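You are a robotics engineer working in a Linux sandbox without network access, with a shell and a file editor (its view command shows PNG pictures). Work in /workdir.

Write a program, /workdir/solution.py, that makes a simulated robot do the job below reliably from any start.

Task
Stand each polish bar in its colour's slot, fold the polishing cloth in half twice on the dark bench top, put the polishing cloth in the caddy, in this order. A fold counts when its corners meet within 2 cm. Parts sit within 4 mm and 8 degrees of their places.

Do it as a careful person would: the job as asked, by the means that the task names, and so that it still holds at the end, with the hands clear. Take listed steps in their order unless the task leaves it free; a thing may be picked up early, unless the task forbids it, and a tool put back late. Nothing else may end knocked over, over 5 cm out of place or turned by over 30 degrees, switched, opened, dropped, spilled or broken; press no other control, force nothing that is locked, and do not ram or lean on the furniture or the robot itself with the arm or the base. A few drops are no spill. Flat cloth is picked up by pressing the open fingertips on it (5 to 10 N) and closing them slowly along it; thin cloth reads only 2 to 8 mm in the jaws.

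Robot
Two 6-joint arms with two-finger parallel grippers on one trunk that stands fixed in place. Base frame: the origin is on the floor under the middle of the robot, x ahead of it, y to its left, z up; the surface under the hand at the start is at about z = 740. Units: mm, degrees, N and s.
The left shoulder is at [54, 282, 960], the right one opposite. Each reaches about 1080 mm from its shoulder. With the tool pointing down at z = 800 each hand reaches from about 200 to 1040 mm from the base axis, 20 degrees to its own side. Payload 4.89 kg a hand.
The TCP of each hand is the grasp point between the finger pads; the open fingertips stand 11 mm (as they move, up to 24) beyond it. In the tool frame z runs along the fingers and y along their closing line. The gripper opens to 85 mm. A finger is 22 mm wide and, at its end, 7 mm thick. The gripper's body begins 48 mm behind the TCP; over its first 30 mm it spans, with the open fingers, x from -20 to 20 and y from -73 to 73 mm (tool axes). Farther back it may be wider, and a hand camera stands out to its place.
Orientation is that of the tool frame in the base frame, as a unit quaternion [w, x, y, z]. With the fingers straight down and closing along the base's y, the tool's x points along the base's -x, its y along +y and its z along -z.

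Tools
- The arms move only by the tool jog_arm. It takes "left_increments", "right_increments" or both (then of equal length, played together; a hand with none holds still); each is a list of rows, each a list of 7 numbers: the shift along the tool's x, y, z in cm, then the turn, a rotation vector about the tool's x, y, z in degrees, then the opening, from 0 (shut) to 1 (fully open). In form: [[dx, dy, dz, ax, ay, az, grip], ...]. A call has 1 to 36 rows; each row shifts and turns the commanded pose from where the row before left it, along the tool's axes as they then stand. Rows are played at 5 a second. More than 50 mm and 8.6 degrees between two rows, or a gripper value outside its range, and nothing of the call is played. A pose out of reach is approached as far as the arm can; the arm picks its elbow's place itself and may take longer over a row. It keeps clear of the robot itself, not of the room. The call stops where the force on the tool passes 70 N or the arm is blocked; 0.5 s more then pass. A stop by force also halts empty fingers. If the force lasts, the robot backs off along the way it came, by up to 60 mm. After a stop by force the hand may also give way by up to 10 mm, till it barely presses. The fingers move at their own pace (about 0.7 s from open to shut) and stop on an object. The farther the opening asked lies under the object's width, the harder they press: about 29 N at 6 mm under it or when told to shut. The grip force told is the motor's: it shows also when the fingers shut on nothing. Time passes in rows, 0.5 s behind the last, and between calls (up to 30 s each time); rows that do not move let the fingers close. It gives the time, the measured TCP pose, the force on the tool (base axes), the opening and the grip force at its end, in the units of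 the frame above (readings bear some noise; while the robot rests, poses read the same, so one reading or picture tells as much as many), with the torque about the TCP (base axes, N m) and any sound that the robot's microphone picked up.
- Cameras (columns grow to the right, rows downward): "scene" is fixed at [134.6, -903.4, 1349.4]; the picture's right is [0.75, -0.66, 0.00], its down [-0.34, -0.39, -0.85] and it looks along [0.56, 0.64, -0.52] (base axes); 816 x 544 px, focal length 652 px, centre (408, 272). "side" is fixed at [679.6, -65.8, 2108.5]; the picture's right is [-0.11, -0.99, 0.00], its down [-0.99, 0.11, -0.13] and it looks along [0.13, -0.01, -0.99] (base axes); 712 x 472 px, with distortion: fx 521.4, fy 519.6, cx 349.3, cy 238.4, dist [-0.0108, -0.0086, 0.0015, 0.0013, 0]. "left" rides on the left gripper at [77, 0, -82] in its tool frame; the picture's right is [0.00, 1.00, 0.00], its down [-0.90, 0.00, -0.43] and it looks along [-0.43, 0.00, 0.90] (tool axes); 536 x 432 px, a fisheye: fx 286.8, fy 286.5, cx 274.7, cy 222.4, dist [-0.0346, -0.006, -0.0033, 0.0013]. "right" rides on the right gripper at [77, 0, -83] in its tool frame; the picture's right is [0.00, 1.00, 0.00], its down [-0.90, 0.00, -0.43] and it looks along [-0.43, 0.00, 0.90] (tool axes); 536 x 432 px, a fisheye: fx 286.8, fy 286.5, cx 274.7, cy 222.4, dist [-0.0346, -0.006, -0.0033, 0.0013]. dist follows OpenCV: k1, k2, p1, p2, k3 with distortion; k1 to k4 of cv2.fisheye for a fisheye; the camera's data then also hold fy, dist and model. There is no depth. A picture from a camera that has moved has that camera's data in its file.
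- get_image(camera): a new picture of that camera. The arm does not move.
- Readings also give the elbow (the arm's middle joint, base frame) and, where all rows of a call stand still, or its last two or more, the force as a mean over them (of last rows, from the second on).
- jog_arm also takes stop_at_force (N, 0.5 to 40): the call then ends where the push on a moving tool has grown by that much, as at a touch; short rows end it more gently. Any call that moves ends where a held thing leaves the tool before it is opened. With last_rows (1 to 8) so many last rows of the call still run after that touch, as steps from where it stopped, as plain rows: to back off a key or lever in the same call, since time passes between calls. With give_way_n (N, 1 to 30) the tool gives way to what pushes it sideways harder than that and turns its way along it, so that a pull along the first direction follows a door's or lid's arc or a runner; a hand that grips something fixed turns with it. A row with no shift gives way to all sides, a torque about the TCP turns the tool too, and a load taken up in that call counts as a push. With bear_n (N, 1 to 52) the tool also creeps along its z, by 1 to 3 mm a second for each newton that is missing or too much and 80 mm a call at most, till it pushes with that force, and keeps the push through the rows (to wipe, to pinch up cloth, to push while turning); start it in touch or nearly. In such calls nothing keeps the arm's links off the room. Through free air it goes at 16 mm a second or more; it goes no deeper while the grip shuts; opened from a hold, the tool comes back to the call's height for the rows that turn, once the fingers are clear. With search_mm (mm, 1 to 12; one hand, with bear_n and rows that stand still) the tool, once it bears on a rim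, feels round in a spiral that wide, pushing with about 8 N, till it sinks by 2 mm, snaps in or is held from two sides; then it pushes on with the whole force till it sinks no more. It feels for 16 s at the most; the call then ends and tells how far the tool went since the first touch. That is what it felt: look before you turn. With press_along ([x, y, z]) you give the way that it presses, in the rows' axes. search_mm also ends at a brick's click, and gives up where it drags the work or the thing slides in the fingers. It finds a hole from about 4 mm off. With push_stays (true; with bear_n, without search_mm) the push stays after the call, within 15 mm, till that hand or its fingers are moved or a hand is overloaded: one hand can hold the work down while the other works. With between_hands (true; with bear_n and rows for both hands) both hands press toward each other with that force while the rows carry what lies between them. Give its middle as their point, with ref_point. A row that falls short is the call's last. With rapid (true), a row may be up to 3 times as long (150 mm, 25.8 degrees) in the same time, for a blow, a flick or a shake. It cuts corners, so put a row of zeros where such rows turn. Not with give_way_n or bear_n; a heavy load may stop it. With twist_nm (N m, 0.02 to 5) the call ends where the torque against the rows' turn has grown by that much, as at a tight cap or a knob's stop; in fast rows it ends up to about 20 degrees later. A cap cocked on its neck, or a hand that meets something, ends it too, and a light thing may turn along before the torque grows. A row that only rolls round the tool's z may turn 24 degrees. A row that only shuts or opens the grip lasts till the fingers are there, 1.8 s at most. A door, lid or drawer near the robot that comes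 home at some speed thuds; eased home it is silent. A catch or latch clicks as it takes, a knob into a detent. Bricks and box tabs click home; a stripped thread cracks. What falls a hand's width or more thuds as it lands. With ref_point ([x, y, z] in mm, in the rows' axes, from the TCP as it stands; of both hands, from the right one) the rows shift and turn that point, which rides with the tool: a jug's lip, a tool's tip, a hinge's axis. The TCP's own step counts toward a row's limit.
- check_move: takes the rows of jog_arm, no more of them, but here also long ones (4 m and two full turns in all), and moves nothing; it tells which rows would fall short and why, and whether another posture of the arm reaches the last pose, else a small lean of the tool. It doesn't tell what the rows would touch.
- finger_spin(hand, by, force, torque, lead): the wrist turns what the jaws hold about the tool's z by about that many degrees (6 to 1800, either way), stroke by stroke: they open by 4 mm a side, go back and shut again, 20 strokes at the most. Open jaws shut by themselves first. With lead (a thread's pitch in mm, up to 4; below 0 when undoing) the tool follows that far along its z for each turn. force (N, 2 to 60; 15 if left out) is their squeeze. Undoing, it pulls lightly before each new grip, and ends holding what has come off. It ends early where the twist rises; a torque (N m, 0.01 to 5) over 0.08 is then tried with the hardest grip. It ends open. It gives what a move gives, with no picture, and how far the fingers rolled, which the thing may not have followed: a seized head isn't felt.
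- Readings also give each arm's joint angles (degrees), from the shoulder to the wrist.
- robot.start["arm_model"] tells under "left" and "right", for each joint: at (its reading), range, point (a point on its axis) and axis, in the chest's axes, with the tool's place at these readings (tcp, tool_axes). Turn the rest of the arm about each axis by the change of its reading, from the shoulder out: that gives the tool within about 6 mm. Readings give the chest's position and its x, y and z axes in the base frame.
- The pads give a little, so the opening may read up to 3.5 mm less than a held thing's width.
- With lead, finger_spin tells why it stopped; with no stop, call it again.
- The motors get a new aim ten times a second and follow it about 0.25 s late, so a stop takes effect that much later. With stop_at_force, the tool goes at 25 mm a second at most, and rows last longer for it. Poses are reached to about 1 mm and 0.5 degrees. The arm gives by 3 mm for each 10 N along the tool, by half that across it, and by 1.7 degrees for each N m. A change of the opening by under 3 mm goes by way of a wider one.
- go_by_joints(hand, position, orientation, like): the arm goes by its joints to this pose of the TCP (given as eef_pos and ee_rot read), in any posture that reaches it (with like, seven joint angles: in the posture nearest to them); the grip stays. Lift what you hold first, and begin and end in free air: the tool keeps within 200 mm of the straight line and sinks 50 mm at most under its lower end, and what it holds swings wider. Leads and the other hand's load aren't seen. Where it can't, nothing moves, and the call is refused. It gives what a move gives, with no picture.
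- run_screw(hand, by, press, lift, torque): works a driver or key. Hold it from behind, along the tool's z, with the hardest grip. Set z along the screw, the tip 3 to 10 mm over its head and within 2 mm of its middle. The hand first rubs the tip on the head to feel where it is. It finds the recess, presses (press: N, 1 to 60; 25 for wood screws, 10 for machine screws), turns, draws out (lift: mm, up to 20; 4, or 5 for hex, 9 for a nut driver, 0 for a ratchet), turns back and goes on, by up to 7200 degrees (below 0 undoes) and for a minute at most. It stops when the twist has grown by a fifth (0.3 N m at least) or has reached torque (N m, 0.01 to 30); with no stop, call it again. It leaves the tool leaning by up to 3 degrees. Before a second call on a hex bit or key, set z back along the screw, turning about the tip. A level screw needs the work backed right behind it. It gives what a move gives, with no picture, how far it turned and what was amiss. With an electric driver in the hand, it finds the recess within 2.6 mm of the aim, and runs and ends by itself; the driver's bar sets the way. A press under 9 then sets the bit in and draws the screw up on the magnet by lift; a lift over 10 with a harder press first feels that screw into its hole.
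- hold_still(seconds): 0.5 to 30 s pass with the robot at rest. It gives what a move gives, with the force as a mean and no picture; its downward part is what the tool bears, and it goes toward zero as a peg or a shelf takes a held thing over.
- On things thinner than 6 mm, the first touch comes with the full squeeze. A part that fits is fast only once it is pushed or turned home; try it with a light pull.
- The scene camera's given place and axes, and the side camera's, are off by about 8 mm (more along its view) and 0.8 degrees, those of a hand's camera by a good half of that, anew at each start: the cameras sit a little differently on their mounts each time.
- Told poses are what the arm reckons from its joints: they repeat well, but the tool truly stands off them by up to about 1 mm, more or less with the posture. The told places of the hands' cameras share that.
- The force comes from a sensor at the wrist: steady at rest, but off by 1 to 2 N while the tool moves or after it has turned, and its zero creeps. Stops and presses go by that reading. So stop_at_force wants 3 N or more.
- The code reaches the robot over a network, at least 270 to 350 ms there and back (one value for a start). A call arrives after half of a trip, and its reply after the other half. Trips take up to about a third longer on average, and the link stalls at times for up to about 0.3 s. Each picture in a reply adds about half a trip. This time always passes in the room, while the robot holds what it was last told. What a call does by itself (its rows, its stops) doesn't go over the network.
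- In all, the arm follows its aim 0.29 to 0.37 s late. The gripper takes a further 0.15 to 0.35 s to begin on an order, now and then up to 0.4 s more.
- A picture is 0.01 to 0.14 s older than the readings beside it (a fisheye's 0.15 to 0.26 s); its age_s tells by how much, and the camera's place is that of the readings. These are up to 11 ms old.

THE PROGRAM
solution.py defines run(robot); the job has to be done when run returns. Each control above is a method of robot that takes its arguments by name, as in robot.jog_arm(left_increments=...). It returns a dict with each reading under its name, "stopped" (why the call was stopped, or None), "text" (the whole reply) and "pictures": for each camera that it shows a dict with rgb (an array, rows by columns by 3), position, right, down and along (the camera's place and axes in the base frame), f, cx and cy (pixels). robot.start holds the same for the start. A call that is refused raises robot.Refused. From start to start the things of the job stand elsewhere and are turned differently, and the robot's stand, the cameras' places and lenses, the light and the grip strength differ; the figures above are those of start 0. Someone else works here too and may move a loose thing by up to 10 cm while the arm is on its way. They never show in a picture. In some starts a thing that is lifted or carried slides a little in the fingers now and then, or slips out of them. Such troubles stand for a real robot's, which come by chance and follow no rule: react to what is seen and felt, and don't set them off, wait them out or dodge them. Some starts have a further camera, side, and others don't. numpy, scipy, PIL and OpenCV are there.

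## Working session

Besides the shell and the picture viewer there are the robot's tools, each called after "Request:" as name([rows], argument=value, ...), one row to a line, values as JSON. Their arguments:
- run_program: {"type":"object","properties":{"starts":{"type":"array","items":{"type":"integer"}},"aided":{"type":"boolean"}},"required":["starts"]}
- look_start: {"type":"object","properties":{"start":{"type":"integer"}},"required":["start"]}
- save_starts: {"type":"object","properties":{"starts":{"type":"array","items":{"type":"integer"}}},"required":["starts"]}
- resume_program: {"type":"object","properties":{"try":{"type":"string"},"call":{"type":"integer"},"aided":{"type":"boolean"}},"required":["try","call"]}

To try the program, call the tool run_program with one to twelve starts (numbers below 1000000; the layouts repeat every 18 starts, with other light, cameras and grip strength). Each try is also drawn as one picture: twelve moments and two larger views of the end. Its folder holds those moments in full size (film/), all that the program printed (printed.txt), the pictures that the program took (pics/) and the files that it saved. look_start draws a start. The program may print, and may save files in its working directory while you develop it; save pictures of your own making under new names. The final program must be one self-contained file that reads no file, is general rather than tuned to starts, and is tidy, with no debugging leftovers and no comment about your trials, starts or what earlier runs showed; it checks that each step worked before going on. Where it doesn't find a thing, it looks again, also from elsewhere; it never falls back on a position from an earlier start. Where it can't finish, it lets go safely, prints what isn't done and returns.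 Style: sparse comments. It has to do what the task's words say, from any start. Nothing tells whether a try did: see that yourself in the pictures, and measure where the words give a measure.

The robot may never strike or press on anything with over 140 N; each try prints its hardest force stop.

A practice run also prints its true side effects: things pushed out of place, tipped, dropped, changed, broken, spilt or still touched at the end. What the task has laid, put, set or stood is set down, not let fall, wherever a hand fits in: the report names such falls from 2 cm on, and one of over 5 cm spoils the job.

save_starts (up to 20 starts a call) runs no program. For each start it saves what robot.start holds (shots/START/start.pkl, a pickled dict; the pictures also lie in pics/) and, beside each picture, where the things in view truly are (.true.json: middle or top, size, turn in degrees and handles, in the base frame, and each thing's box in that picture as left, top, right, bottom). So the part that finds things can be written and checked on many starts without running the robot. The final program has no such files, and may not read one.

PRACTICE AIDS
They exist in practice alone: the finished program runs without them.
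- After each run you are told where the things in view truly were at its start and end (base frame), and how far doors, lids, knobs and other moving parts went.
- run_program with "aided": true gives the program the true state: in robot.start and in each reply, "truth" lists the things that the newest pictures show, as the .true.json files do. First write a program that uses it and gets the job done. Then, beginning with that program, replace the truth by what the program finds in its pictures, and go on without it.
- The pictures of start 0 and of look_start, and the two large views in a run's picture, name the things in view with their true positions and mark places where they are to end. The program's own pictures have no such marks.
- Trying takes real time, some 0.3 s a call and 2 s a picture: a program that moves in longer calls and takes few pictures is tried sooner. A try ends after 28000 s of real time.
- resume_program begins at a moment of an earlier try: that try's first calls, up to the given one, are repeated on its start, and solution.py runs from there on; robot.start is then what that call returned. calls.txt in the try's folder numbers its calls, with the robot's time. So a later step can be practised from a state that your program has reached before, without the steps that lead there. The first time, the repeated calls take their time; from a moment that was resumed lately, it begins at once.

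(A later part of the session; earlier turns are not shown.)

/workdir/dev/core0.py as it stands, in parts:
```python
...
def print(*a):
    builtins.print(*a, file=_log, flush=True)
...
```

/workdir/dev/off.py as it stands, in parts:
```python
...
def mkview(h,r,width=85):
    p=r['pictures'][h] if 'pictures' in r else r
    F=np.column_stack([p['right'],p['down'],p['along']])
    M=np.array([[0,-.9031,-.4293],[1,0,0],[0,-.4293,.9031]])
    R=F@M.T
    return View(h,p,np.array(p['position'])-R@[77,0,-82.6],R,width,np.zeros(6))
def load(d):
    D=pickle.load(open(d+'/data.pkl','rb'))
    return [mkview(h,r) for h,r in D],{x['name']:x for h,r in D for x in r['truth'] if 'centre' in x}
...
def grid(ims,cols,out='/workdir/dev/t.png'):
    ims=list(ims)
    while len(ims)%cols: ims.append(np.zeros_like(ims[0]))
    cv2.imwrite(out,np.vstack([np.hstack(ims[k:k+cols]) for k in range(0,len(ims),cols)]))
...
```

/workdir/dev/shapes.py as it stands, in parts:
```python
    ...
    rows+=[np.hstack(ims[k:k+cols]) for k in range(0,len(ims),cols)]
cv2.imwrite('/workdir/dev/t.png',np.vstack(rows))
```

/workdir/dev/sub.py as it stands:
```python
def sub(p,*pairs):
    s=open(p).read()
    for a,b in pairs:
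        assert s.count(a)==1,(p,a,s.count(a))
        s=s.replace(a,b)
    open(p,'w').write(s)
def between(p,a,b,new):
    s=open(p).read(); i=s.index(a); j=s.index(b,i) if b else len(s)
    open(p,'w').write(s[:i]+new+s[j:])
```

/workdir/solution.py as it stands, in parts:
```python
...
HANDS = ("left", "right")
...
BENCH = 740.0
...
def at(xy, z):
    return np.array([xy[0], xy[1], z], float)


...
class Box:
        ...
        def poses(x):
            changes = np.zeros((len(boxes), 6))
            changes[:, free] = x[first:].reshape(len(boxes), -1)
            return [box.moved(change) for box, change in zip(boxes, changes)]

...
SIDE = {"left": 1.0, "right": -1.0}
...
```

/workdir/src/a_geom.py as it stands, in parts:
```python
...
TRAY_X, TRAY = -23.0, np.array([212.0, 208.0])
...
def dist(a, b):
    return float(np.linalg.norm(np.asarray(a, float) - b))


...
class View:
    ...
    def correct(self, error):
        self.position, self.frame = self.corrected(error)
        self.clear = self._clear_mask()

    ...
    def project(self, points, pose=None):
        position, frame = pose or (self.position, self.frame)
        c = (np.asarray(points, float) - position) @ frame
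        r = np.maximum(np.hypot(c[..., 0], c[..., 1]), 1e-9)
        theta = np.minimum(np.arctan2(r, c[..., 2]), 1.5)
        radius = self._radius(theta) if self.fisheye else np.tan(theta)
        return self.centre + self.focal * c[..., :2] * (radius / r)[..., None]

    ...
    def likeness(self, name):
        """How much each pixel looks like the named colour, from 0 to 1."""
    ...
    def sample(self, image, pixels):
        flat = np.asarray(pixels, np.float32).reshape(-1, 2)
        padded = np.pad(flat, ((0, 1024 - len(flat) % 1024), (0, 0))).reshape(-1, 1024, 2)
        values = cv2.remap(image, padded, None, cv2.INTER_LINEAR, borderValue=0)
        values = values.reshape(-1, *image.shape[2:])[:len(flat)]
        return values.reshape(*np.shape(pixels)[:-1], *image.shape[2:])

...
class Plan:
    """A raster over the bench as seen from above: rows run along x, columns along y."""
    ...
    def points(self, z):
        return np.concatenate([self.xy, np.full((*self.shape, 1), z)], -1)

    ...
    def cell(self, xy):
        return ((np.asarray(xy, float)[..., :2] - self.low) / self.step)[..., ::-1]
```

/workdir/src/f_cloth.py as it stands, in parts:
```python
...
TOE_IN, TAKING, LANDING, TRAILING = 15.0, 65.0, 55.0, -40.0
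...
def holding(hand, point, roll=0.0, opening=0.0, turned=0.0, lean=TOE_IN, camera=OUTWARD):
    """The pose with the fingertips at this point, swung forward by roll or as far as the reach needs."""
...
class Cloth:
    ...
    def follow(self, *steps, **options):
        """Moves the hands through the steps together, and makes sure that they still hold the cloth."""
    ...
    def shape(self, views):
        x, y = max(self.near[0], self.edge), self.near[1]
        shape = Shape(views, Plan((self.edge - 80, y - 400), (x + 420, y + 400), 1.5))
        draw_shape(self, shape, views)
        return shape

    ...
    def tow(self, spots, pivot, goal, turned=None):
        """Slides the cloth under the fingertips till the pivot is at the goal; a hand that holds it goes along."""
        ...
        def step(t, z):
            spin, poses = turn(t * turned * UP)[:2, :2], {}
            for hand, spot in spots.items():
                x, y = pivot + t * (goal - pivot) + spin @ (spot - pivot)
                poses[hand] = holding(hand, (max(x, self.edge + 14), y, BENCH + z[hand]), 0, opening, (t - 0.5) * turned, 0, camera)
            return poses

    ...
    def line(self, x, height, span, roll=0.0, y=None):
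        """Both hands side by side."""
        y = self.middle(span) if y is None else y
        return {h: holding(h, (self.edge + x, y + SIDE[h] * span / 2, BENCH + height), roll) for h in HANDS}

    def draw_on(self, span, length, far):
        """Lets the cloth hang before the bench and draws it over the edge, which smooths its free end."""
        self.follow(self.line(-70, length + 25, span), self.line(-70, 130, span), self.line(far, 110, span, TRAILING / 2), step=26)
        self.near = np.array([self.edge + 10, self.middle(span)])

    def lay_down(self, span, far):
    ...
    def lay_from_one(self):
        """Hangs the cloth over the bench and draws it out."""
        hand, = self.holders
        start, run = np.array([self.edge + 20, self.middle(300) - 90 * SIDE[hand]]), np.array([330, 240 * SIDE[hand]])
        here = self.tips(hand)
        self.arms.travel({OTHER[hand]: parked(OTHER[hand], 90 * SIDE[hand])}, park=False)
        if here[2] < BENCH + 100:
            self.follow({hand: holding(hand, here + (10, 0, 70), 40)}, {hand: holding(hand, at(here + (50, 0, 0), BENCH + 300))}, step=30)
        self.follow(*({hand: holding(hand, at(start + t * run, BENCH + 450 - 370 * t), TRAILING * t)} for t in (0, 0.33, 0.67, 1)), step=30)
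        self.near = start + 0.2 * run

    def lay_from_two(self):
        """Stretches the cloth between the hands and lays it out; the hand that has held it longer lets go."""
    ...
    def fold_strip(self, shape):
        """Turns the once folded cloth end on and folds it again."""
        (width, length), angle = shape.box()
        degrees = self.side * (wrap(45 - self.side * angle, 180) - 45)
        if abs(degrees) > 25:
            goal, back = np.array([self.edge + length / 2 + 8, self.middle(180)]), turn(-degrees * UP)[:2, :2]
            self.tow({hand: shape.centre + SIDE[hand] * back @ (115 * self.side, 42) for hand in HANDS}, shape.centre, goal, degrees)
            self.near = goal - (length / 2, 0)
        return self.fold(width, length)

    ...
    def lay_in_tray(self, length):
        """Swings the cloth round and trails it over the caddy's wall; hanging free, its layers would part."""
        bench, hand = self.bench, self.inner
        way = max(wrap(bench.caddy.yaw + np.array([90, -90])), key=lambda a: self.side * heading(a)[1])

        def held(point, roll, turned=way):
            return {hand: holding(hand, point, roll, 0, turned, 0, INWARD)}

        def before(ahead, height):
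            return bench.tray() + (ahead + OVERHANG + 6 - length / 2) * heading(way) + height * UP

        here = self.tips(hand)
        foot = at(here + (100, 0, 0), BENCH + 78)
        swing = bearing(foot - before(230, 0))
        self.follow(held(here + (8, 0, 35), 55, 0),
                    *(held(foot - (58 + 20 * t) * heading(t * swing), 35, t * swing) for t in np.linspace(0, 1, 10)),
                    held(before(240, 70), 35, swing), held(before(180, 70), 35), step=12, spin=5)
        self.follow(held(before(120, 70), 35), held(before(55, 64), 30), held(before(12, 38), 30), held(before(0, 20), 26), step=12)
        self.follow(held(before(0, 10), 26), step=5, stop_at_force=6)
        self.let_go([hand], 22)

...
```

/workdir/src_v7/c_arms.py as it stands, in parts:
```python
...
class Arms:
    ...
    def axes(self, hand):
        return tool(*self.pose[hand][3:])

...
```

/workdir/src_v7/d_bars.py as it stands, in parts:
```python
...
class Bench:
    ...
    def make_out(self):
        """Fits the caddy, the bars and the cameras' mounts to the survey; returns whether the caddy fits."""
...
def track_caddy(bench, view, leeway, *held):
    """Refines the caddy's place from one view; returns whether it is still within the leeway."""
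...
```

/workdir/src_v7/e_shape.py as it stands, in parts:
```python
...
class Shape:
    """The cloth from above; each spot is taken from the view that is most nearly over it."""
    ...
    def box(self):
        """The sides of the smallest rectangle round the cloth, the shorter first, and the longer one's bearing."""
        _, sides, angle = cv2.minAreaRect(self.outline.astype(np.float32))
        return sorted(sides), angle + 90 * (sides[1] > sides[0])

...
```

```bash
cd /workdir; python3 - <<'P'
exec(open('dev/sub.py').read())
sub('src/f_cloth.py',
('''                poses[hand] = holding(hand, (max(x, self.edge + 14), y, BENCH + z[hand]), 0, opening, (t - 0.5) * turned, 0, camera)
''','''                point = max(x, self.edge + 14), y, BENCH + z[hand]
                poses[hand] = holding(hand, point, 0, opening, (t - 0.5) * turned, 0, camera)
'''),
('''        self.follow(self.line(-70, length + 25, span), self.line(-70, 130, span), self.line(far, 110, span, TRAILING / 2), step=26)
''','''        self.follow(self.line(-70, length + 25, span), self.line(-70, 130, span),
                    self.line(far, 110, span, TRAILING / 2), step=26)
'''),
('''            self.follow({hand: holding(hand, here + (10, 0, 70), 40)}, {hand: holding(hand, at(here + (50, 0, 0), BENCH + 300))}, step=30)
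        self.follow(*({hand: holding(hand, at(start + t * run, BENCH + 450 - 370 * t), TRAILING * t)} for t in (0, 0.33, 0.67, 1)), step=30)
''','''            self.follow({hand: holding(hand, here + (10, 0, 70), 40)},
                        {hand: holding(hand, at(here + (50, 0, 0), BENCH + 300))}, step=30)
        self.follow(*({hand: holding(hand, at(start + t * run, BENCH + 450 - 370 * t), TRAILING * t)}
                      for t in (0, 0.33, 0.67, 1)), step=30)
'''),
('''            self.tow({hand: shape.centre + SIDE[hand] * back @ (115 * self.side, 42) for hand in HANDS}, shape.centre, goal, degrees)
''','''            spots = {hand: shape.centre + SIDE[hand] * back @ (115 * self.side, 42) for hand in HANDS}
            self.tow(spots, shape.centre, goal, degrees)
'''),
('''        self.follow(held(before(120, 70), 35), held(before(55, 64), 30), held(before(12, 38), 30), held(before(0, 20), 26), step=12)
''','''        self.follow(held(before(120, 70), 35), held(before(55, 64), 30), held(before(12, 38), 30),
                    held(before(0, 20), 26), step=12)
'''))
P
python3 dev/prod.py; cp solution.py prod_v1.py
```

```text
unused ['_', '__init__']
undefined ['trouble']
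1537 lines; longest 130 over 130: 0
```

Request:
run_program(starts=[2016,2017,2018,2019,2020,2021,2022,2023])

```text
start 2016: the program ran to its end; ended at 1019 s after 458 calls; force stops 3, the hardest at 97 N; side effects: kit cloth on the floor; picture: runs/029_start2016/film.png
truly, at the start (base frame, mm): black polish bar middle [759.0, -61.0, 777.0], turned 61.0 degrees; brown polish bar middle [698.0, -31.0, 777.0], turned 78.0 degrees; white polish bar middle [662.0, -261.0, 777.0], turned -132.0 degrees; green polish bar middle [814.0, 388.0, 778.0], turned 83.0 degrees; blue polish bar middle [822.0, -116.0, 777.0], turned 147.0 degrees; red polish bar middle [780.0, 7.0, 777.0], turned -92.0 degrees; polishing cloth middle [879.0, 286.0, 761.0], its own corners [[824.0, 374.0, 741.0], [832.0, 271.0, 743.0], [834.0, 236.0, 750.0], [983.0, 352.0, 741.0]], 25% lying open; dark bench top top [945.0, -40.0, 740.0], turned -90.0 degrees; caddy top [821.0, -370.0, 748.0], turned -90.0 degrees; caddy middle [844.0, -370.0, 758.0], turned -90.0 degrees
truly, at the end (base frame, mm): black polish bar middle [952.0, -283.0, 785.0], turned 90.0 degrees; brown polish bar middle [954.0, -318.0, 785.0], turned 90.0 degrees; white polish bar middle [953.0, -353.0, 785.0], turned -90.0 degrees; green polish bar middle [953.0, -388.0, 785.0], turned 90.0 degrees; blue polish bar middle [953.0, -422.0, 785.0], turned 90.0 degrees; red polish bar middle [953.0, -458.0, 785.0], turned -90.0 degrees; polishing cloth middle [525.0, 135.0, 9.0], its own corners [[399.0, 43.0, 1.0], [566.0, 270.0, 1.0], [566.0, 294.0, 6.0], [424.0, 67.0, 3.0]], 39% lying open; dark bench top top [945.0, -40.0, 740.0], turned -90.0 degrees; caddy top [820.0, -370.0,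 748.0], turned -90.0 degrees; caddy middle [843.0, -370.0, 758.0], turned -90.0 degrees
Not done: fold the cloth twice and put it in the caddy (the cloth was not found)

start 2017: the program ran to its end; ended at 719 s after 319 calls; force stops 0; side effects: none; picture: runs/029_start2017/film.png
truly, at the start (base frame, mm): black polish bar middle [759.0, -211.0, 777.0], turned -84.0 degrees; brown polish bar middle [816.0, -107.0, 777.0], turned -88.0 degrees; white polish bar middle [642.0, -305.0, 777.0], turned -85.0 degrees; green polish bar middle [715.0, -13.0, 777.0], turned 87.0 degrees; blue polish bar middle [703.0, -211.0, 777.0], turned -86.0 degrees; red polish bar middle [662.0, 36.0, 777.0], turned -18.0 degrees; polishing cloth middle [922.0, 259.0, 758.0], its own corners [[871.0, 359.0, 741.0], [904.0, 277.0, 741.0], [869.0, 205.0, 751.0], [1028.0, 322.0, 741.0]], 27% lying open; dark bench top top [945.0, -90.0, 740.0], turned -90.0 degrees; caddy top [821.0, -420.0, 748.0], turned -90.0 degrees; caddy middle [844.0, -420.0, 758.0], turned -90.0 degrees
truly, at the end (base frame, mm): black polish bar middle [954.0, -333.0, 785.0], turned -90.0 degrees; brown polish bar middle [954.0, -368.0, 785.0], turned -90.0 degrees; white polish bar middle [953.0, -404.0, 785.0], turned -90.0 degrees; green polish bar middle [953.0, -438.0, 785.0], turned 90.0 degrees; blue polish bar middle [953.0, -474.0, 785.0], turned -90.0 degrees; red polish bar middle [953.0, -508.0, 785.0], turned -90.0 degrees; polishing cloth middle [827.0, -423.0, 752.0], its own corners [[911.0, -358.0, 749.0], [904.0, -352.0, 758.0], [906.0, -349.0, 756.0], [909.0, -359.0, 751.0]], 26% lying open; dark bench top top [945.0, -90.0, 740.0], turned -90.0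 degrees; caddy top [821.0, -420.0, 748.0], turned -90.0 degrees; caddy middle [844.0, -420.0, 758.0], turned -90.0 degrees
The bars stand in their slots and the folded cloth lies in the caddy.

start 2018: the program ran to its end; ended at 820 s after 380 calls; force stops 0; side effects: none; picture: runs/029_start2018/film.png
truly, at the start (base frame, mm): black polish bar middle [759.0, -253.0, 777.0], turned 78.0 degrees; brown polish bar middle [643.0, 48.0, 777.0], turned 37.0 degrees; white polish bar middle [622.0, -176.0, 777.0], turned -17.0 degrees; green polish bar middle [900.0, 105.0, 777.0], turned -142.0 degrees; blue polish bar middle [884.0, -220.0, 777.0], turned -122.0 degrees; red polish bar middle [735.0, 208.0, 777.0], turned 155.0 degrees; polishing cloth middle [950.0, 287.0, 758.0], its own corners [[882.0, 363.0, 741.0], [934.0, 297.0, 741.0], [903.0, 248.0, 741.0], [1057.0, 346.0, 741.0]], 26% lying open; dark bench top top [945.0, -90.0, 740.0], turned -90.0 degrees; caddy top [821.0, -420.0, 748.0], turned -90.0 degrees; caddy middle [844.0, -420.0, 758.0], turned -90.0 degrees
truly, at the end (base frame, mm): black polish bar middle [953.0, -333.0, 785.0], turned 90.0 degrees; brown polish bar middle [953.0, -369.0, 785.0], turned 90.0 degrees; white polish bar middle [953.0, -404.0, 785.0], turned -90.0 degrees; green polish bar middle [952.0, -438.0, 785.0], turned -90.0 degrees; blue polish bar middle [953.0, -473.0, 785.0], turned -90.0 degrees; red polish bar middle [953.0, -508.0, 785.0], turned 90.0 degrees; polishing cloth middle [824.0, -420.0, 752.0], its own corners [[908.0, -354.0, 749.0], [903.0, -350.0, 757.0], [903.0, -349.0, 752.0], [908.0, -353.0, 751.0]], 26% lying open; dark bench top top [945.0, -90.0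, 740.0], turned -90.0 degrees; caddy top [819.0, -420.0, 748.0], turned -90.0 degrees; caddy middle [842.0, -420.0, 758.0], turned -90.0 degrees
The bars stand in their slots and the folded cloth lies in the caddy.

start 2019: the program ran to its end; ended at 458 s after 246 calls; force stops 0; side effects: none; picture: runs/029_start2019/film.png
truly, at the start (base frame, mm): black polish bar middle [670.0, -501.0, 777.0], turned 117.0 degrees; brown polish bar middle [846.0, 88.0, 777.0], turned -4.0 degrees; white polish bar middle [716.0, -254.0, 777.0], turned -52.0 degrees; green polish bar middle [793.0, 12.0, 777.0], turned -62.0 degrees; blue polish bar middle [636.0, -130.0, 777.0], turned 30.0 degrees; red polish bar middle [658.0, -67.0, 777.0], turned 143.0 degrees; polishing cloth middle [856.0, 296.0, 760.0], its own corners [[756.0, 335.0, 744.0], [830.0, 291.0, 742.0], [818.0, 234.0, 741.0], [909.0, 386.0, 741.0]], 23% lying open; dark bench top top [945.0, -90.0, 740.0], turned -90.0 degrees; caddy top [821.0, -420.0, 748.0], turned -90.0 degrees; caddy middle [844.0, -420.0, 758.0], turned -90.0 degrees
truly, at the end (base frame, mm): black polish bar middle [739.0, -490.0, 782.0], turned 90.0 degrees; brown polish bar middle [953.0, -367.0, 785.0], turned -90.0 degrees; white polish bar middle [954.0, -403.0, 785.0], turned -90.0 degrees; green polish bar middle [953.0, -438.0, 785.0], turned -90.0 degrees; blue polish bar middle [954.0, -473.0, 785.0], turned 90.0 degrees; red polish bar middle [953.0, -508.0, 785.0], turned 90.0 degrees; polishing cloth middle [856.0, 296.0, 760.0], its own corners [[756.0, 335.0, 744.0], [830.0, 291.0, 742.0], [818.0, 234.0, 741.0], [909.0, 386.0, 741.0]], 23% lying open; dark bench top top [945.0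, -90.0, 740.0], turned -90.0 degrees; caddy top [820.0, -420.0, 748.0], turned -90.0 degrees; caddy middle [843.0, -420.0, 758.0], turned -90.0 degrees
Not done: stand the bars in their slots; fold the cloth twice and put it in the caddy (not in its slot: black)

start 2020: the program ran to its end; ended at 644 s after 296 calls; force stops 0; side effects: none; picture: runs/029_start2020/film.png
truly, at the start (base frame, mm): black polish bar middle [909.0, -139.0, 777.0], turned -152.0 degrees; brown polish bar middle [709.0, -123.0, 777.0], turned -124.0 degrees; white polish bar middle [678.0, -184.0, 777.0], turned -103.0 degrees; green polish bar middle [737.0, 212.0, 777.0], turned -75.0 degrees; blue polish bar middle [745.0, -200.0, 777.0], turned 95.0 degrees; red polish bar middle [872.0, -31.0, 777.0], turned 158.0 degrees; polishing cloth middle [965.0, 299.0, 762.0], its own corners [[866.0, 330.0, 754.0], [924.0, 282.0, 743.0], [950.0, 212.0, 741.0], [1035.0, 391.0, 741.0]], 25% lying open; dark bench top top [945.0, -40.0, 740.0], turned -90.0 degrees; caddy top [821.0, -370.0, 748.0], turned -90.0 degrees; caddy middle [844.0, -370.0, 758.0], turned -90.0 degrees
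truly, at the end (base frame, mm): black polish bar middle [953.0, -284.0, 785.0], turned -90.0 degrees; brown polish bar middle [953.0, -318.0, 785.0], turned -90.0 degrees; white polish bar middle [953.0, -354.0, 785.0], turned -90.0 degrees; green polish bar middle [953.0, -389.0, 785.0], turned -90.0 degrees; blue polish bar middle [953.0, -424.0, 785.0], turned 90.0 degrees; red polish bar middle [953.0, -459.0, 785.0], turned 90.0 degrees; polishing cloth middle [824.0, -373.0, 752.0], its own corners [[907.0, -308.0, 749.0], [901.0, -303.0, 759.0], [907.0, -301.0, 752.0], [906.0, -307.0, 750.0]], 26% lying open; dark bench top top [945.0, -40.0, 740.0], turned -90.0 degrees; caddy top [820.0, -370.0, 748.0], turned -90.0 degrees; caddy middle [843.0, -370.0, 758.0], turned -90.0 degrees
The bars stand in their slots and the folded cloth lies in the caddy.

start 2021: the program ran to its end; ended at 1046 s after 474 calls; force stops 0; side effects: none; picture: runs/029_start2021/film.png
truly, at the start (base frame, mm): black polish bar middle [883.0, -148.0, 777.0], turned -102.0 degrees; brown polish bar middle [898.0, 139.0, 777.0], turned -57.0 degrees; white polish bar middle [674.0, -477.0, 777.0], turned 108.0 degrees; green polish bar middle [681.0, 137.0, 777.0], turned 131.0 degrees; blue polish bar middle [860.0, 80.0, 777.0], turned 168.0 degrees; red polish bar middle [673.0, 15.0, 777.0], turned 43.0 degrees; polishing cloth middle [945.0, 347.0, 759.0], its own corners [[850.0, 388.0, 745.0], [921.0, 354.0, 741.0], [929.0, 275.0, 755.0], [1031.0, 448.0, 741.0]], 27% lying open; dark bench top top [945.0, 10.0, 740.0], turned -90.0 degrees; caddy top [821.0, -320.0, 748.0], turned -90.0 degrees; caddy middle [844.0, -320.0, 758.0], turned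 -90.0 degrees
truly, at the end (base frame, mm): black polish bar middle [954.0, -234.0, 785.0], turned -90.0 degrees; brown polish bar middle [952.0, -268.0, 785.0], turned 91.0 degrees; white polish bar middle [953.0, -303.0, 785.0], turned 91.0 degrees; green polish bar middle [953.0, -339.0, 785.0], turned 90.0 degrees; blue polish bar middle [952.0, -373.0, 785.0], turned 90.0 degrees; red polish bar middle [952.0, -408.0, 785.0], turned -90.0 degrees; polishing cloth middle [824.0, -324.0, 752.0], its own corners [[900.0, -246.0, 755.0], [901.0, -253.0, 751.0], [902.0, -254.0, 750.0], [888.0, -259.0, 764.0]], 26% lying open; dark bench top top [945.0, 10.0, 740.0], turned -90.0 degrees; caddy top [820.0, -320.0, 748.0], turned -90.0 degrees; caddy middle [843.0, -320.0, 758.0], turned -90.0 degrees
The bars stand in their slots and the folded cloth lies in the caddy.

start 2022: the program ran to its end; ended at 677 s after 311 calls; force stops 0; side effects: none; picture: runs/029_start2022/film.png
truly, at the start (base frame, mm): black polish bar middle [647.0, 57.0, 777.0], turned -72.0 degrees; brown polish bar middle [751.0, 462.0, 777.0], turned -60.0 degrees; white polish bar middle [664.0, -357.0, 777.0], turned -77.0 degrees; green polish bar middle [723.0, 288.0, 777.0], turned -10.0 degrees; blue polish bar middle [670.0, -481.0, 777.0], turned 145.0 degrees; red polish bar middle [764.0, 228.0, 777.0], turned 154.0 degrees; polishing cloth middle [930.0, 305.0, 757.0], its own corners [[833.0, 346.0, 748.0], [905.0, 303.0, 741.0], [915.0, 239.0, 744.0], [1001.0, 399.0, 741.0]], 26% lying open; dark bench top top [945.0, 10.0, 740.0], turned -90.0 degrees; caddy top [821.0, -320.0, 748.0], turned -90.0 degrees; caddy middle [844.0, -320.0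, 758.0], turned -90.0 degrees
truly, at the end (base frame, mm): black polish bar middle [953.0, -233.0, 785.0], turned -90.0 degrees; brown polish bar middle [954.0, -268.0, 785.0], turned -90.0 degrees; white polish bar middle [954.0, -304.0, 785.0], turned -90.0 degrees; green polish bar middle [953.0, -338.0, 785.0], turned -90.0 degrees; blue polish bar middle [953.0, -373.0, 785.0], turned 91.0 degrees; red polish bar middle [954.0, -408.0, 785.0], turned 90.0 degrees; polishing cloth middle [826.0, -324.0, 752.0], its own corners [[909.0, -258.0, 749.0], [903.0, -254.0, 758.0], [907.0, -252.0, 753.0], [907.0, -258.0, 751.0]], 26% lying open; dark bench top top [945.0, 10.0, 740.0], turned -90.0 degrees; caddy top [821.0, -320.0, 748.0], turned -90.0 degrees; caddy middle [844.0, -320.0, 758.0], turned -90.0 degrees
The bars stand in their slots and the folded cloth lies in the caddy.

start 2023: the program ran to its end; ended at 772 s after 353 calls; force stops 0; side effects: none; picture: runs/029_start2023/film.png
truly, at the start (base frame, mm): black polish bar middle [754.0, -264.0, 777.0], turned 171.0 degrees; brown polish bar middle [849.0, 307.0, 777.0], turned -156.0 degrees; white polish bar middle [702.0, -497.0, 777.0], turned -124.0 degrees; green polish bar middle [906.0, 99.0, 777.0], turned -115.0 degrees; blue polish bar middle [729.0, -134.0, 777.0], turned -2.0 degrees; red polish bar middle [720.0, -48.0, 777.0], turned -101.0 degrees; polishing cloth middle [991.0, 209.0, 760.0], its own corners [[898.0, 263.0, 742.0], [956.0, 196.0, 741.0], [940.0, 159.0, 741.0], [1078.0, 273.0, 741.0]], 22% lying open; dark bench top top [995.0, -90.0, 740.0], turned -90.0 degrees; caddy top [871.0, -420.0, 748.0], turned -90.0 degrees
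truly, at the end (base frame, mm): black polish bar middle [1003.0, -333.0, 785.0], turned 90.0 degrees; brown polish bar middle [1004.0, -368.0, 785.0], turned 90.0 degrees; white polish bar middle [1004.0, -402.0, 785.0], turned -90.0 degrees; green polish bar middle [1005.0, -438.0, 785.0], turned -90.0 degrees; blue polish bar middle [1003.0, -473.0, 785.0], turned -90.0 degrees; red polish bar middle [1003.0, -508.0, 785.0], turned -90.0 degrees; polishing cloth middle [874.0, -423.0, 752.0], its own corners [[956.0, -356.0, 749.0], [951.0, -352.0, 757.0], [956.0, -350.0, 753.0], [955.0, -358.0, 751.0]], 26% lying open; dark bench top top [995.0, -90.0, 740.0], turned -90.0 degrees; caddy top [871.0, -420.0, 748.0], turned -90.0 degrees; caddy middle [894.0, -420.0, 758.0], turned -90.0 degrees
The bars stand in their slots and the folded cloth lies in the caddy.
```

```bash
cd /workdir; ls runs/029_start2016 runs/029_start2016/pics | head -30; head -c 1500 runs/029_start2016/calls.txt; echo; grep -n -i "stop\|force" runs/029_start2016/calls.txt | grep -v stop_at_force | cut -c1-250 | head -20
```

```text
runs/029_start2016:
calls.txt
film
film.png
pics
printed.txt
solution.py

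runs/029_start2016/pics:
000_left.json
000_left.png
000_right.json
000_right.png
000_scene.json
000_scene.png
000_side.json
000_side.png
002_left.json
002_left.png
003_right.json
003_right.png
006_left.json
006_left.png
007_right.json
007_right.png
009_left.json
009_left.png
010_right.json
010_right.png
014_left.json
1 2.5 s jog_arm
2 2.9 s get_image
3 3.5 s get_image
4 6.7 s jog_arm
5 7.1 s get_image
6 7.7 s get_image
7 11.3 s jog_arm
8 11.6 s get_image
9 12.2 s get_image
10 17.6 s jog_arm
11 17.9 s get_image
12 18.5 s get_image
13 22.9 s jog_arm
14 23.3 s get_image
15 23.9 s get_image
16 26.8 s jog_arm
17 27.1 s get_image
18 27.7 s get_image
19 39.8 s jog_arm
20 40.1 s get_image
21 42.0 s jog_arm
22 44.2 s jog_arm
23 46.5 s jog_arm
24 48.4 s jog_arm
25 52.1 s jog_arm
26 52.4 s get_image
27 54.5 s jog_arm
28 57.9 s jog_arm
29 60.1 s jog_arm
30 61.8 s jog_arm
31 63.2 s jog_arm
32 63.6 s get_image
33 67.3 s jog_arm
34 67.6 s get_image
35 69.5 s jog_arm
36 71.8 s jog_arm
37 74.3 s jog_arm
38 76.2 s jog_arm
39 80.4 s jog_arm
40 80.8 s get_image
41 82.8 s jog_arm
42 84.7 s jog_arm
43 86.3 s jog_arm
44 86.7 s get_image
45 89.1 s jog_arm
46 93.0 s jog_arm
47 95.1 s jog_arm
48 96.7 s jog_arm
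49 98.2 s jog_arm
50 98.5 s get_image
51 102.0 s jog_arm
52 102.3 s get_image
53 104.8 s jog_arm
54 107.1 s jog_arm
55 109.6 s jog_arm
56 111.5 s jog_arm
57 115.2 s jog_arm
58 115.5 s get_image
59 117.5 s jog_arm
60 119.9 s jog_arm
61 121.6 s jog_arm
62 123.3 s jog_arm
63 124.7 s jog_arm
64 125.0 s get_image
65 128.9 s jog_arm
66 129.3 s get_image
67 131.2 s jog_arm
68 133.4 s jog_arm
69 135.7 s jog_arm
70 137.6 s jog_arm
71 141.0 s jog_arm
72 141.3 s get_image
73 143.4 s jog_arm
74 145.1 s jog_arm
75 147.2 s jog_arm
76 148.8 s jog_arm
77 150.2 s jog_arm
78 156.0 s jog_arm
79 156.3 s get_image
80 158.2 s jog
```

View /workdir/runs/029_start2016/film.png

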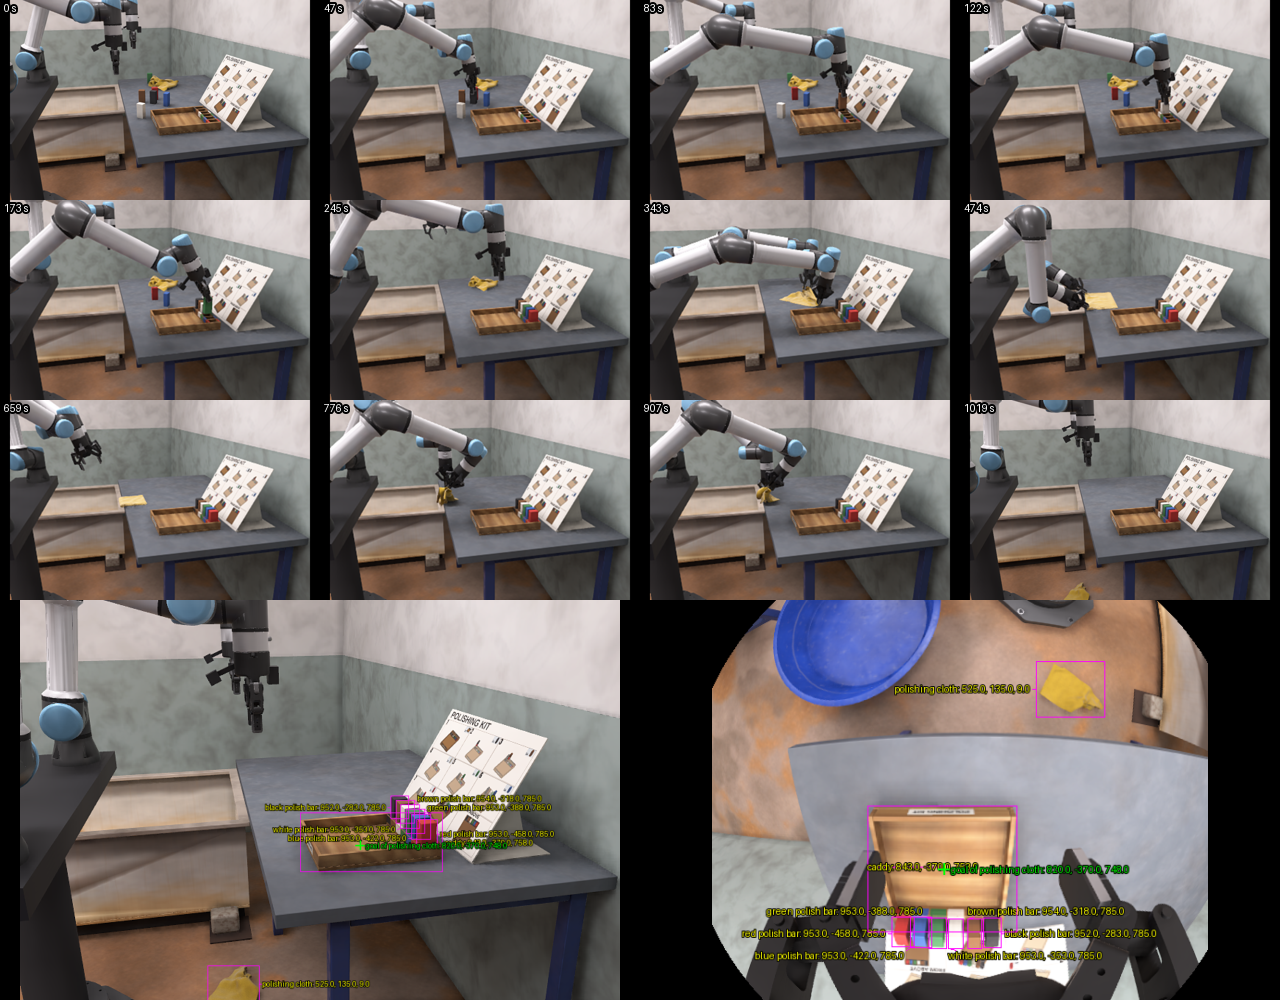

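```bash
cd /workdir; cat > dev/ps.py <<'P'
# ps.py dir first last cols scale
import sys,glob,cv2,json,numpy as np,os
d,a,b,cols,sc=sys.argv[1],int(sys.argv[2]),int(sys.argv[3]),int(sys.argv[4]),float(sys.argv[5])
T={int(l.split()[0]):l.split()[1] for l in open(f'/workdir/runs/{d}/calls.txt') if l[0].isdigit()}
ims=[]
for p in sorted(glob.glob(f'/workdir/runs/{d}/pics/*.png')):
    n=int(os.path.basename(p).split('_')[0])
    if a<=n<=b and ('left' in p or 'right' in p):
        im=cv2.resize(cv2.imread(p),None,fx=sc,fy=sc,interpolation=cv2.INTER_AREA)[::-1,::-1].copy()
        cv2.putText(im,f"{n}{p.split('_')[-1][0]} {T.get(n,'')}",(3,14),0,.5,(255,255,255),2); ims.append(im)
while len(ims)%cols: ims.append(ims[0]*0)
cv2.imwrite('/workdir/dev/t.png',np.vstack([np.hstack(ims[i:i+cols]) for i in range(0,len(ims),cols)])); print(len(ims))
P
ls runs/029_start2016/pics | grep png | tr '\n' ' ' | sed 's/.png//g; s/_left/l/g; s/_right/r/g'; cat runs/029_start2016/pics/002_left.json; python3 dev/ps.py 029_start2016 255 460 8 0.42
```

```text
000l 000r 000_scene 000_side 002l 003r 006l 007r 009l 010r 014l 015r 018l 019r 021l 022r 025r 033r 041r 043r 051r 056r 064r 067r 074r 082r 085l 092l 101r 108r 115r 118r 125r 131r 134r 141r 148r 150r 153l 161l 172r 174r 182r 198l 206l 222r 227l 228r 236l 237r 244l 245r 254l 255r 262l 263r 265l 266r 274l 275r 282l 283r 291l 292r 301l 302r 308l 309r 311l 312r 321l 322r 324l 325r 327r 330l 331r 338l 339r 347l 348r 362r 372l 374l 381l 388l 396l 403l 410l 418l 425l 431l 433l 440l 447l 455l 462l 469l 477l 484l 491l 496l 497r 499l 500r 502l 503r 506l 507r 509l 510r 512l 513r {"position": [643.0, 470.0, 1133.0], "right": [-0.0001, 1.0, -0.0], "down": [0.9027, 0.0001, 0.4301], "along": [0.4301, 0.0001, -0.9027], "f": 286.8, "cx": 274.7, "cy": 222.4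, "fy": 286.5, "dist": [-0.0346, -0.006, -0.0033, 0.0013], "model": "fisheye", "age_s": 0.185}48
```

View /workdir/dev/t.png

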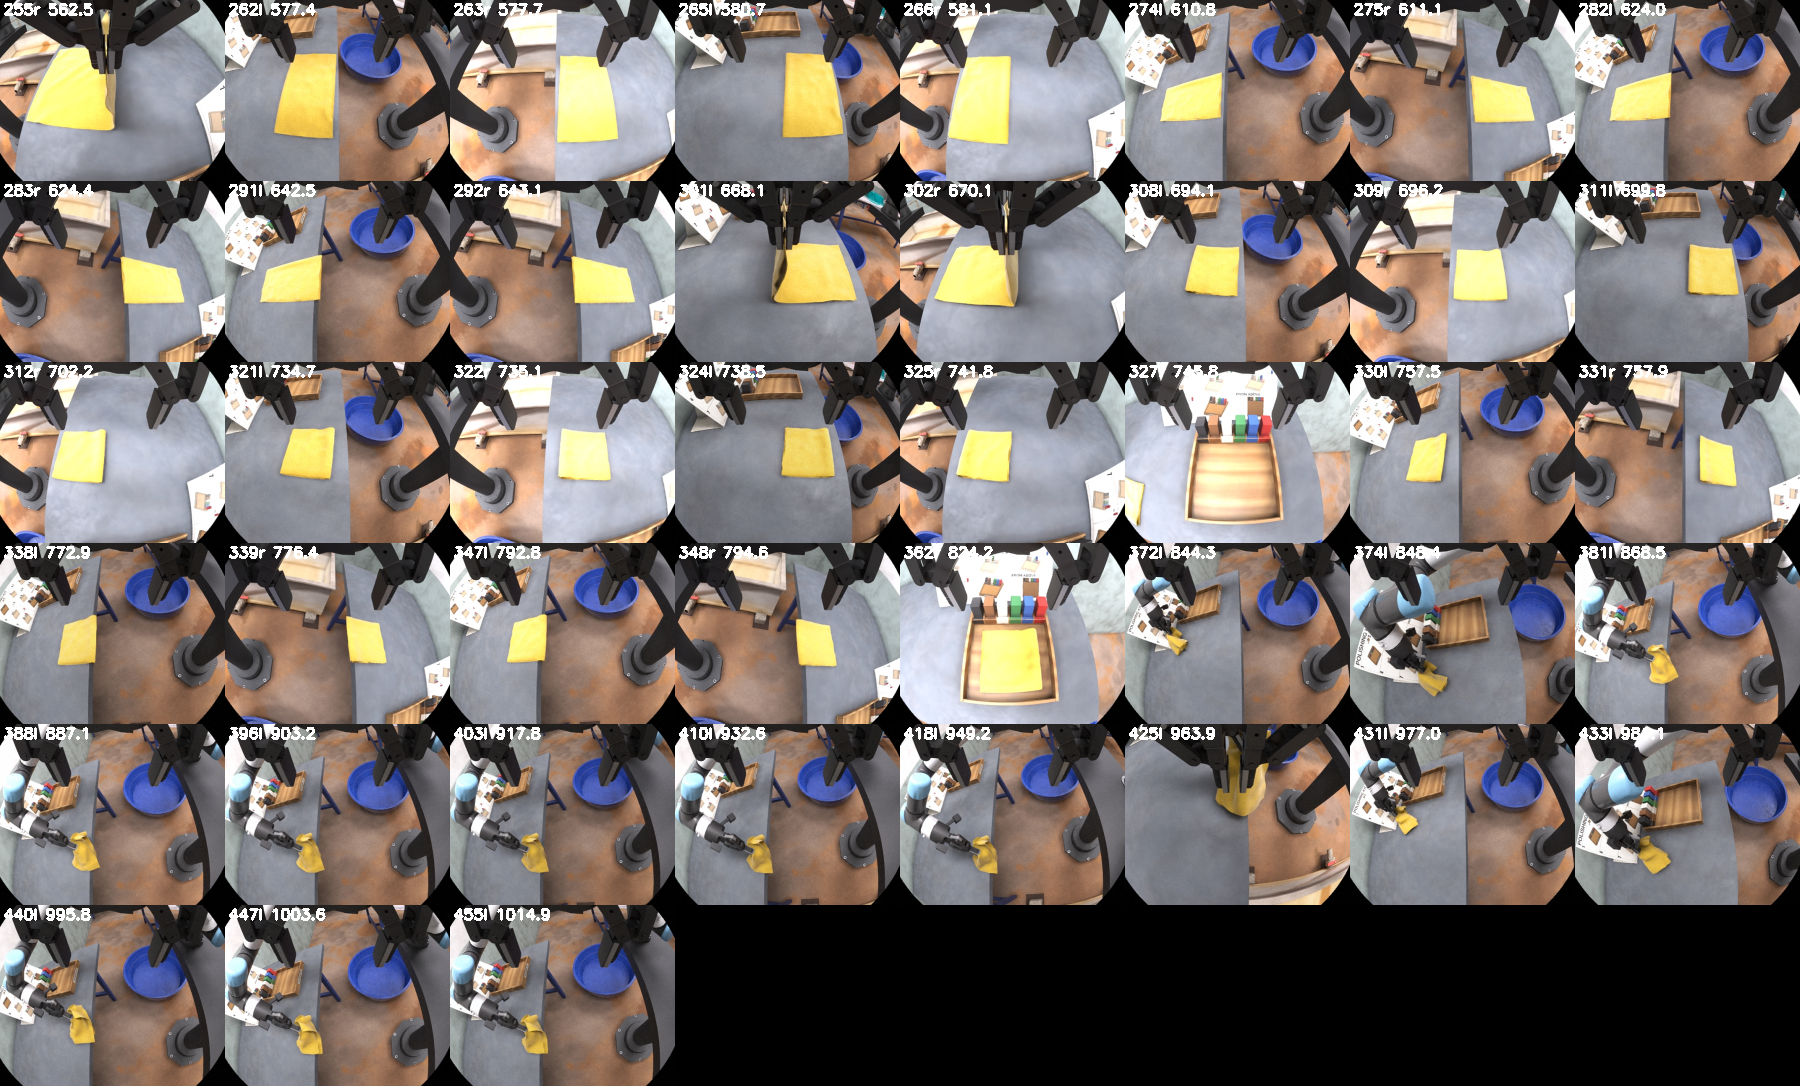

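```bash
cd /workdir; cat dev/off.py | head -40; python3 - <<'P'
import cv2,numpy as np
a=cv2.imread('runs/029_start2016/pics/362_right.png')[::-1,::-1]
b=cv2.imread('runs/029_start2016/pics/325_right.png')[::-1,::-1]
c=cv2.imread('runs/029_start2016/pics/348_right.png')[::-1,::-1]
f=lambda im,x,y:cv2.resize(im[y:y+230,x:x+230].copy(),None,fx=2.5,fy=2.5,interpolation=cv2.INTER_CUBIC)
cv2.imwrite('dev/t.png',np.hstack([f(b,80,110),f(c,220,120),f(a,145,160)]))
P
```

```text
import pickle,glob,sys,time,os
src=''.join(open(f).read() for f in sorted(glob.glob('/workdir/src/[a-z]_*.py')))
exec(compile(src,'src','exec'))
def mkview(h,r,width=85):
    p=r['pictures'][h] if 'pictures' in r else r
    F=np.column_stack([p['right'],p['down'],p['along']])
    M=np.array([[0,-.9031,-.4293],[1,0,0],[0,-.4293,.9031]])
    R=F@M.T
    return View(h,p,np.array(p['position'])-R@[77,0,-82.6],R,width,np.zeros(6))
def load(d):
    D=pickle.load(open(d+'/data.pkl','rb'))
    return [mkview(h,r) for h,r in D],{x['name']:x for h,r in D for x in r['truth'] if 'centre' in x}
def drawbox(im,v,c,R,size,col,s):
    P=box_points(*[(-a/2,a/2) for a in size])
    for i,j in itertools.combinations(range(8),2):
        if (P[i]!=P[j]).sum()==1:
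            t=np.linspace(0,1,12)[:,None]
            uv=v.project(c+(P[i]*t+P[j]*(1-t))@R.T)
            cv2.polylines(im,[np.round(((uv+.5)*s-.5)*8).astype(np.int32)],False,col,1,cv2.LINE_AA,3)
def big(v,s): return cv2.resize(v.rgb[:,:,::-1],None,fx=s,fy=s,interpolation=cv2.INTER_CUBIC)
def grid(ims,cols,out='/workdir/dev/t.png'):
    ims=list(ims)
    while len(ims)%cols: ims.append(np.zeros_like(ims[0]))
    cv2.imwrite(out,np.vstack([np.hstack(ims[k:k+cols]) for k in range(0,len(ims),cols)]))
def note(*a): pass
def loadrun(d):
    out={}
    with open(d+'/views.pkl','rb') as f:
        while True:
            try: r=pickle.load(f)
            except EOFError: break
            v=View(r['hand'],r['picture'],r['tcp'],r['axes'],r['width'],r['error']); v.error=r['error']
            v.truth={x['name']:x for x in r['truth'] or [] if 'centre' in x}; out[r['n']]=v
    return out
def tbox(v,name):
    t=v.truth['caddy' if name=='wood' else name+' polish bar']
    return make_caddy(t['centre'],t['yaw']+90) if name=='wood' else make_bar(name,t['centre'],turn((t['yaw']+90)*UP))
def dots(im,v,box,s,col):
    for p in v.project(box.world(np.array(box.edges)[:,0])):
        if abs(p).max()<3000: cv2.circle(im,tuple(np.round((p+.5)*s-.5).astype(int).tolist()),1,col,-1)
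```

View /workdir/dev/t.png

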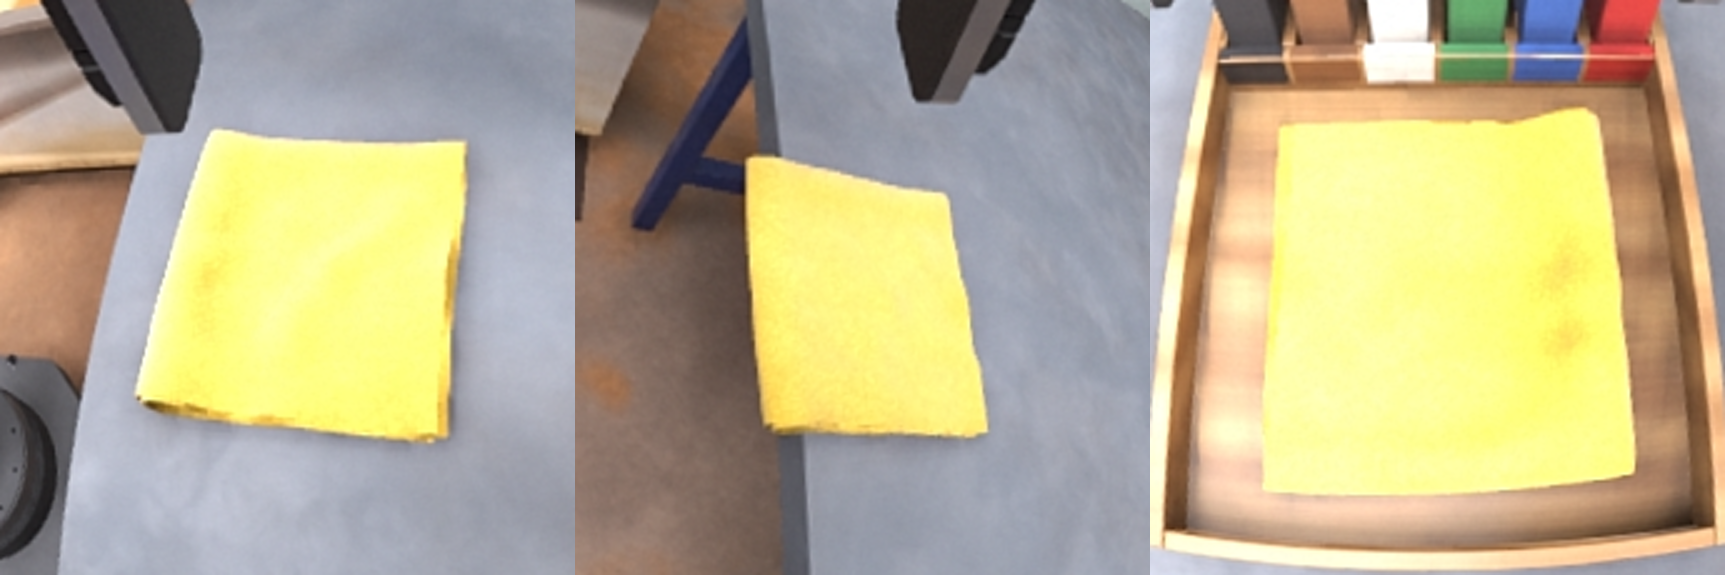

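```bash
cd /workdir; cat >> dev/off.py <<'P'
import json
def gaps(): return ''
def TC(): return ''
def loadprod(d,calib=True):
    out={}
    for p in sorted(glob.glob(f'/workdir/runs/{d}/pics/*.png')):
        n,h=os.path.basename(p)[:-4].split('_')
        if h in HANDS and int(n):
            pic=json.load(open(p[:-4]+'.json')); pic['rgb']=cv2.imread(p)[...,::-1]
            out[int(n)]=mkview(h,pic)
    class A: errors={h:np.zeros(6) for h in HANDS}
    b=Bench(A)
    if calib:
        b.views=list(out.values())[:12]; b.make_out()
        for v in out.values(): v.correct(A.errors[v.hand])
    return out,b
P
cat > dev/t30.py <<'P'
exec(open('/workdir/dev/off.py').read())
for s in sys.argv[2:]:
    V,b=loadprod(f'{sys.argv[1]}_start{s}')
    for n,v in V.items():
        if n>200 and dist(v.tcp[:2],b.caddy.centre[:2]+(-25,0))<25:
            tray=b.tray(); track_caddy(b,v,12)
            sh=Shape([v],Plan(tray[:2]-240,tray[:2]+240,1.5),tray[2]+8)
            if sh.found and sh.area>15000:
                sides=np.array(sh.box()[0]); beyond=np.abs((sh.outline - tray[:2]) @ b.caddy.axes[:2, :2]) - TRAY / 2
                print(s,n,sides.round(1),round(sh.area/sides.prod(),3),round(sh.area),beyond.max().round(1))
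                np.save(f'/tmp/o_{s}_{n}.npy',sh.outline)
P
python3 dev/t30.py 029 2016 2017 2018 2020 2021 2022 2023
```

```text
2016 362 [168.3 172.3] 0.869 25199 -14.1
2017 367 [148.5 175.5] 0.96 25016 -13.0
2018 430 [149.7 175.4] 0.945 24836 -12.9
2020 342 [150.1 175.5] 0.947 24944 -14.3
2021 529 [150.7 173.4] 0.96 25074 -13.0
2022 357 [150.  175.5] 0.949 24991 -13.1
2023 403 [149.7 173.7] 0.965 25077 -16.0
```

```bash
cd /workdir; cat > dev/t31.py <<'P'
exec(open('/workdir/dev/off.py').read())
ims=[]
for s,n in ((2016,362),(2021,529),(2018,430)):
    V,b=loadprod(f'029_start{s}'); v=V[n]
    tray=b.tray(); track_caddy(b,v,12)
    plan=Plan(tray[:2]-140,tray[:2]+140,0.5); im=v.sample(v.rgb,v.project(plan.points(tray[2]+8)))[...,::-1].copy()
    lk=v.sample(v.likeness('cloth'),v.project(plan.points(tray[2]+8)))
    o=np.load(f'/tmp/o_{s}_{n}.npy'); cv2.polylines(im,[np.round(plan.cell(o)).astype(np.int32)],True,(0,0,255),1)
    ims.append(np.vstack([im[::-1,::-1],cv2.cvtColor((lk*255).astype(np.uint8),cv2.COLOR_GRAY2BGR)[::-1,::-1]]))
grid(ims,3)
P
python3 dev/t31.py
```

```text
(no output)
```

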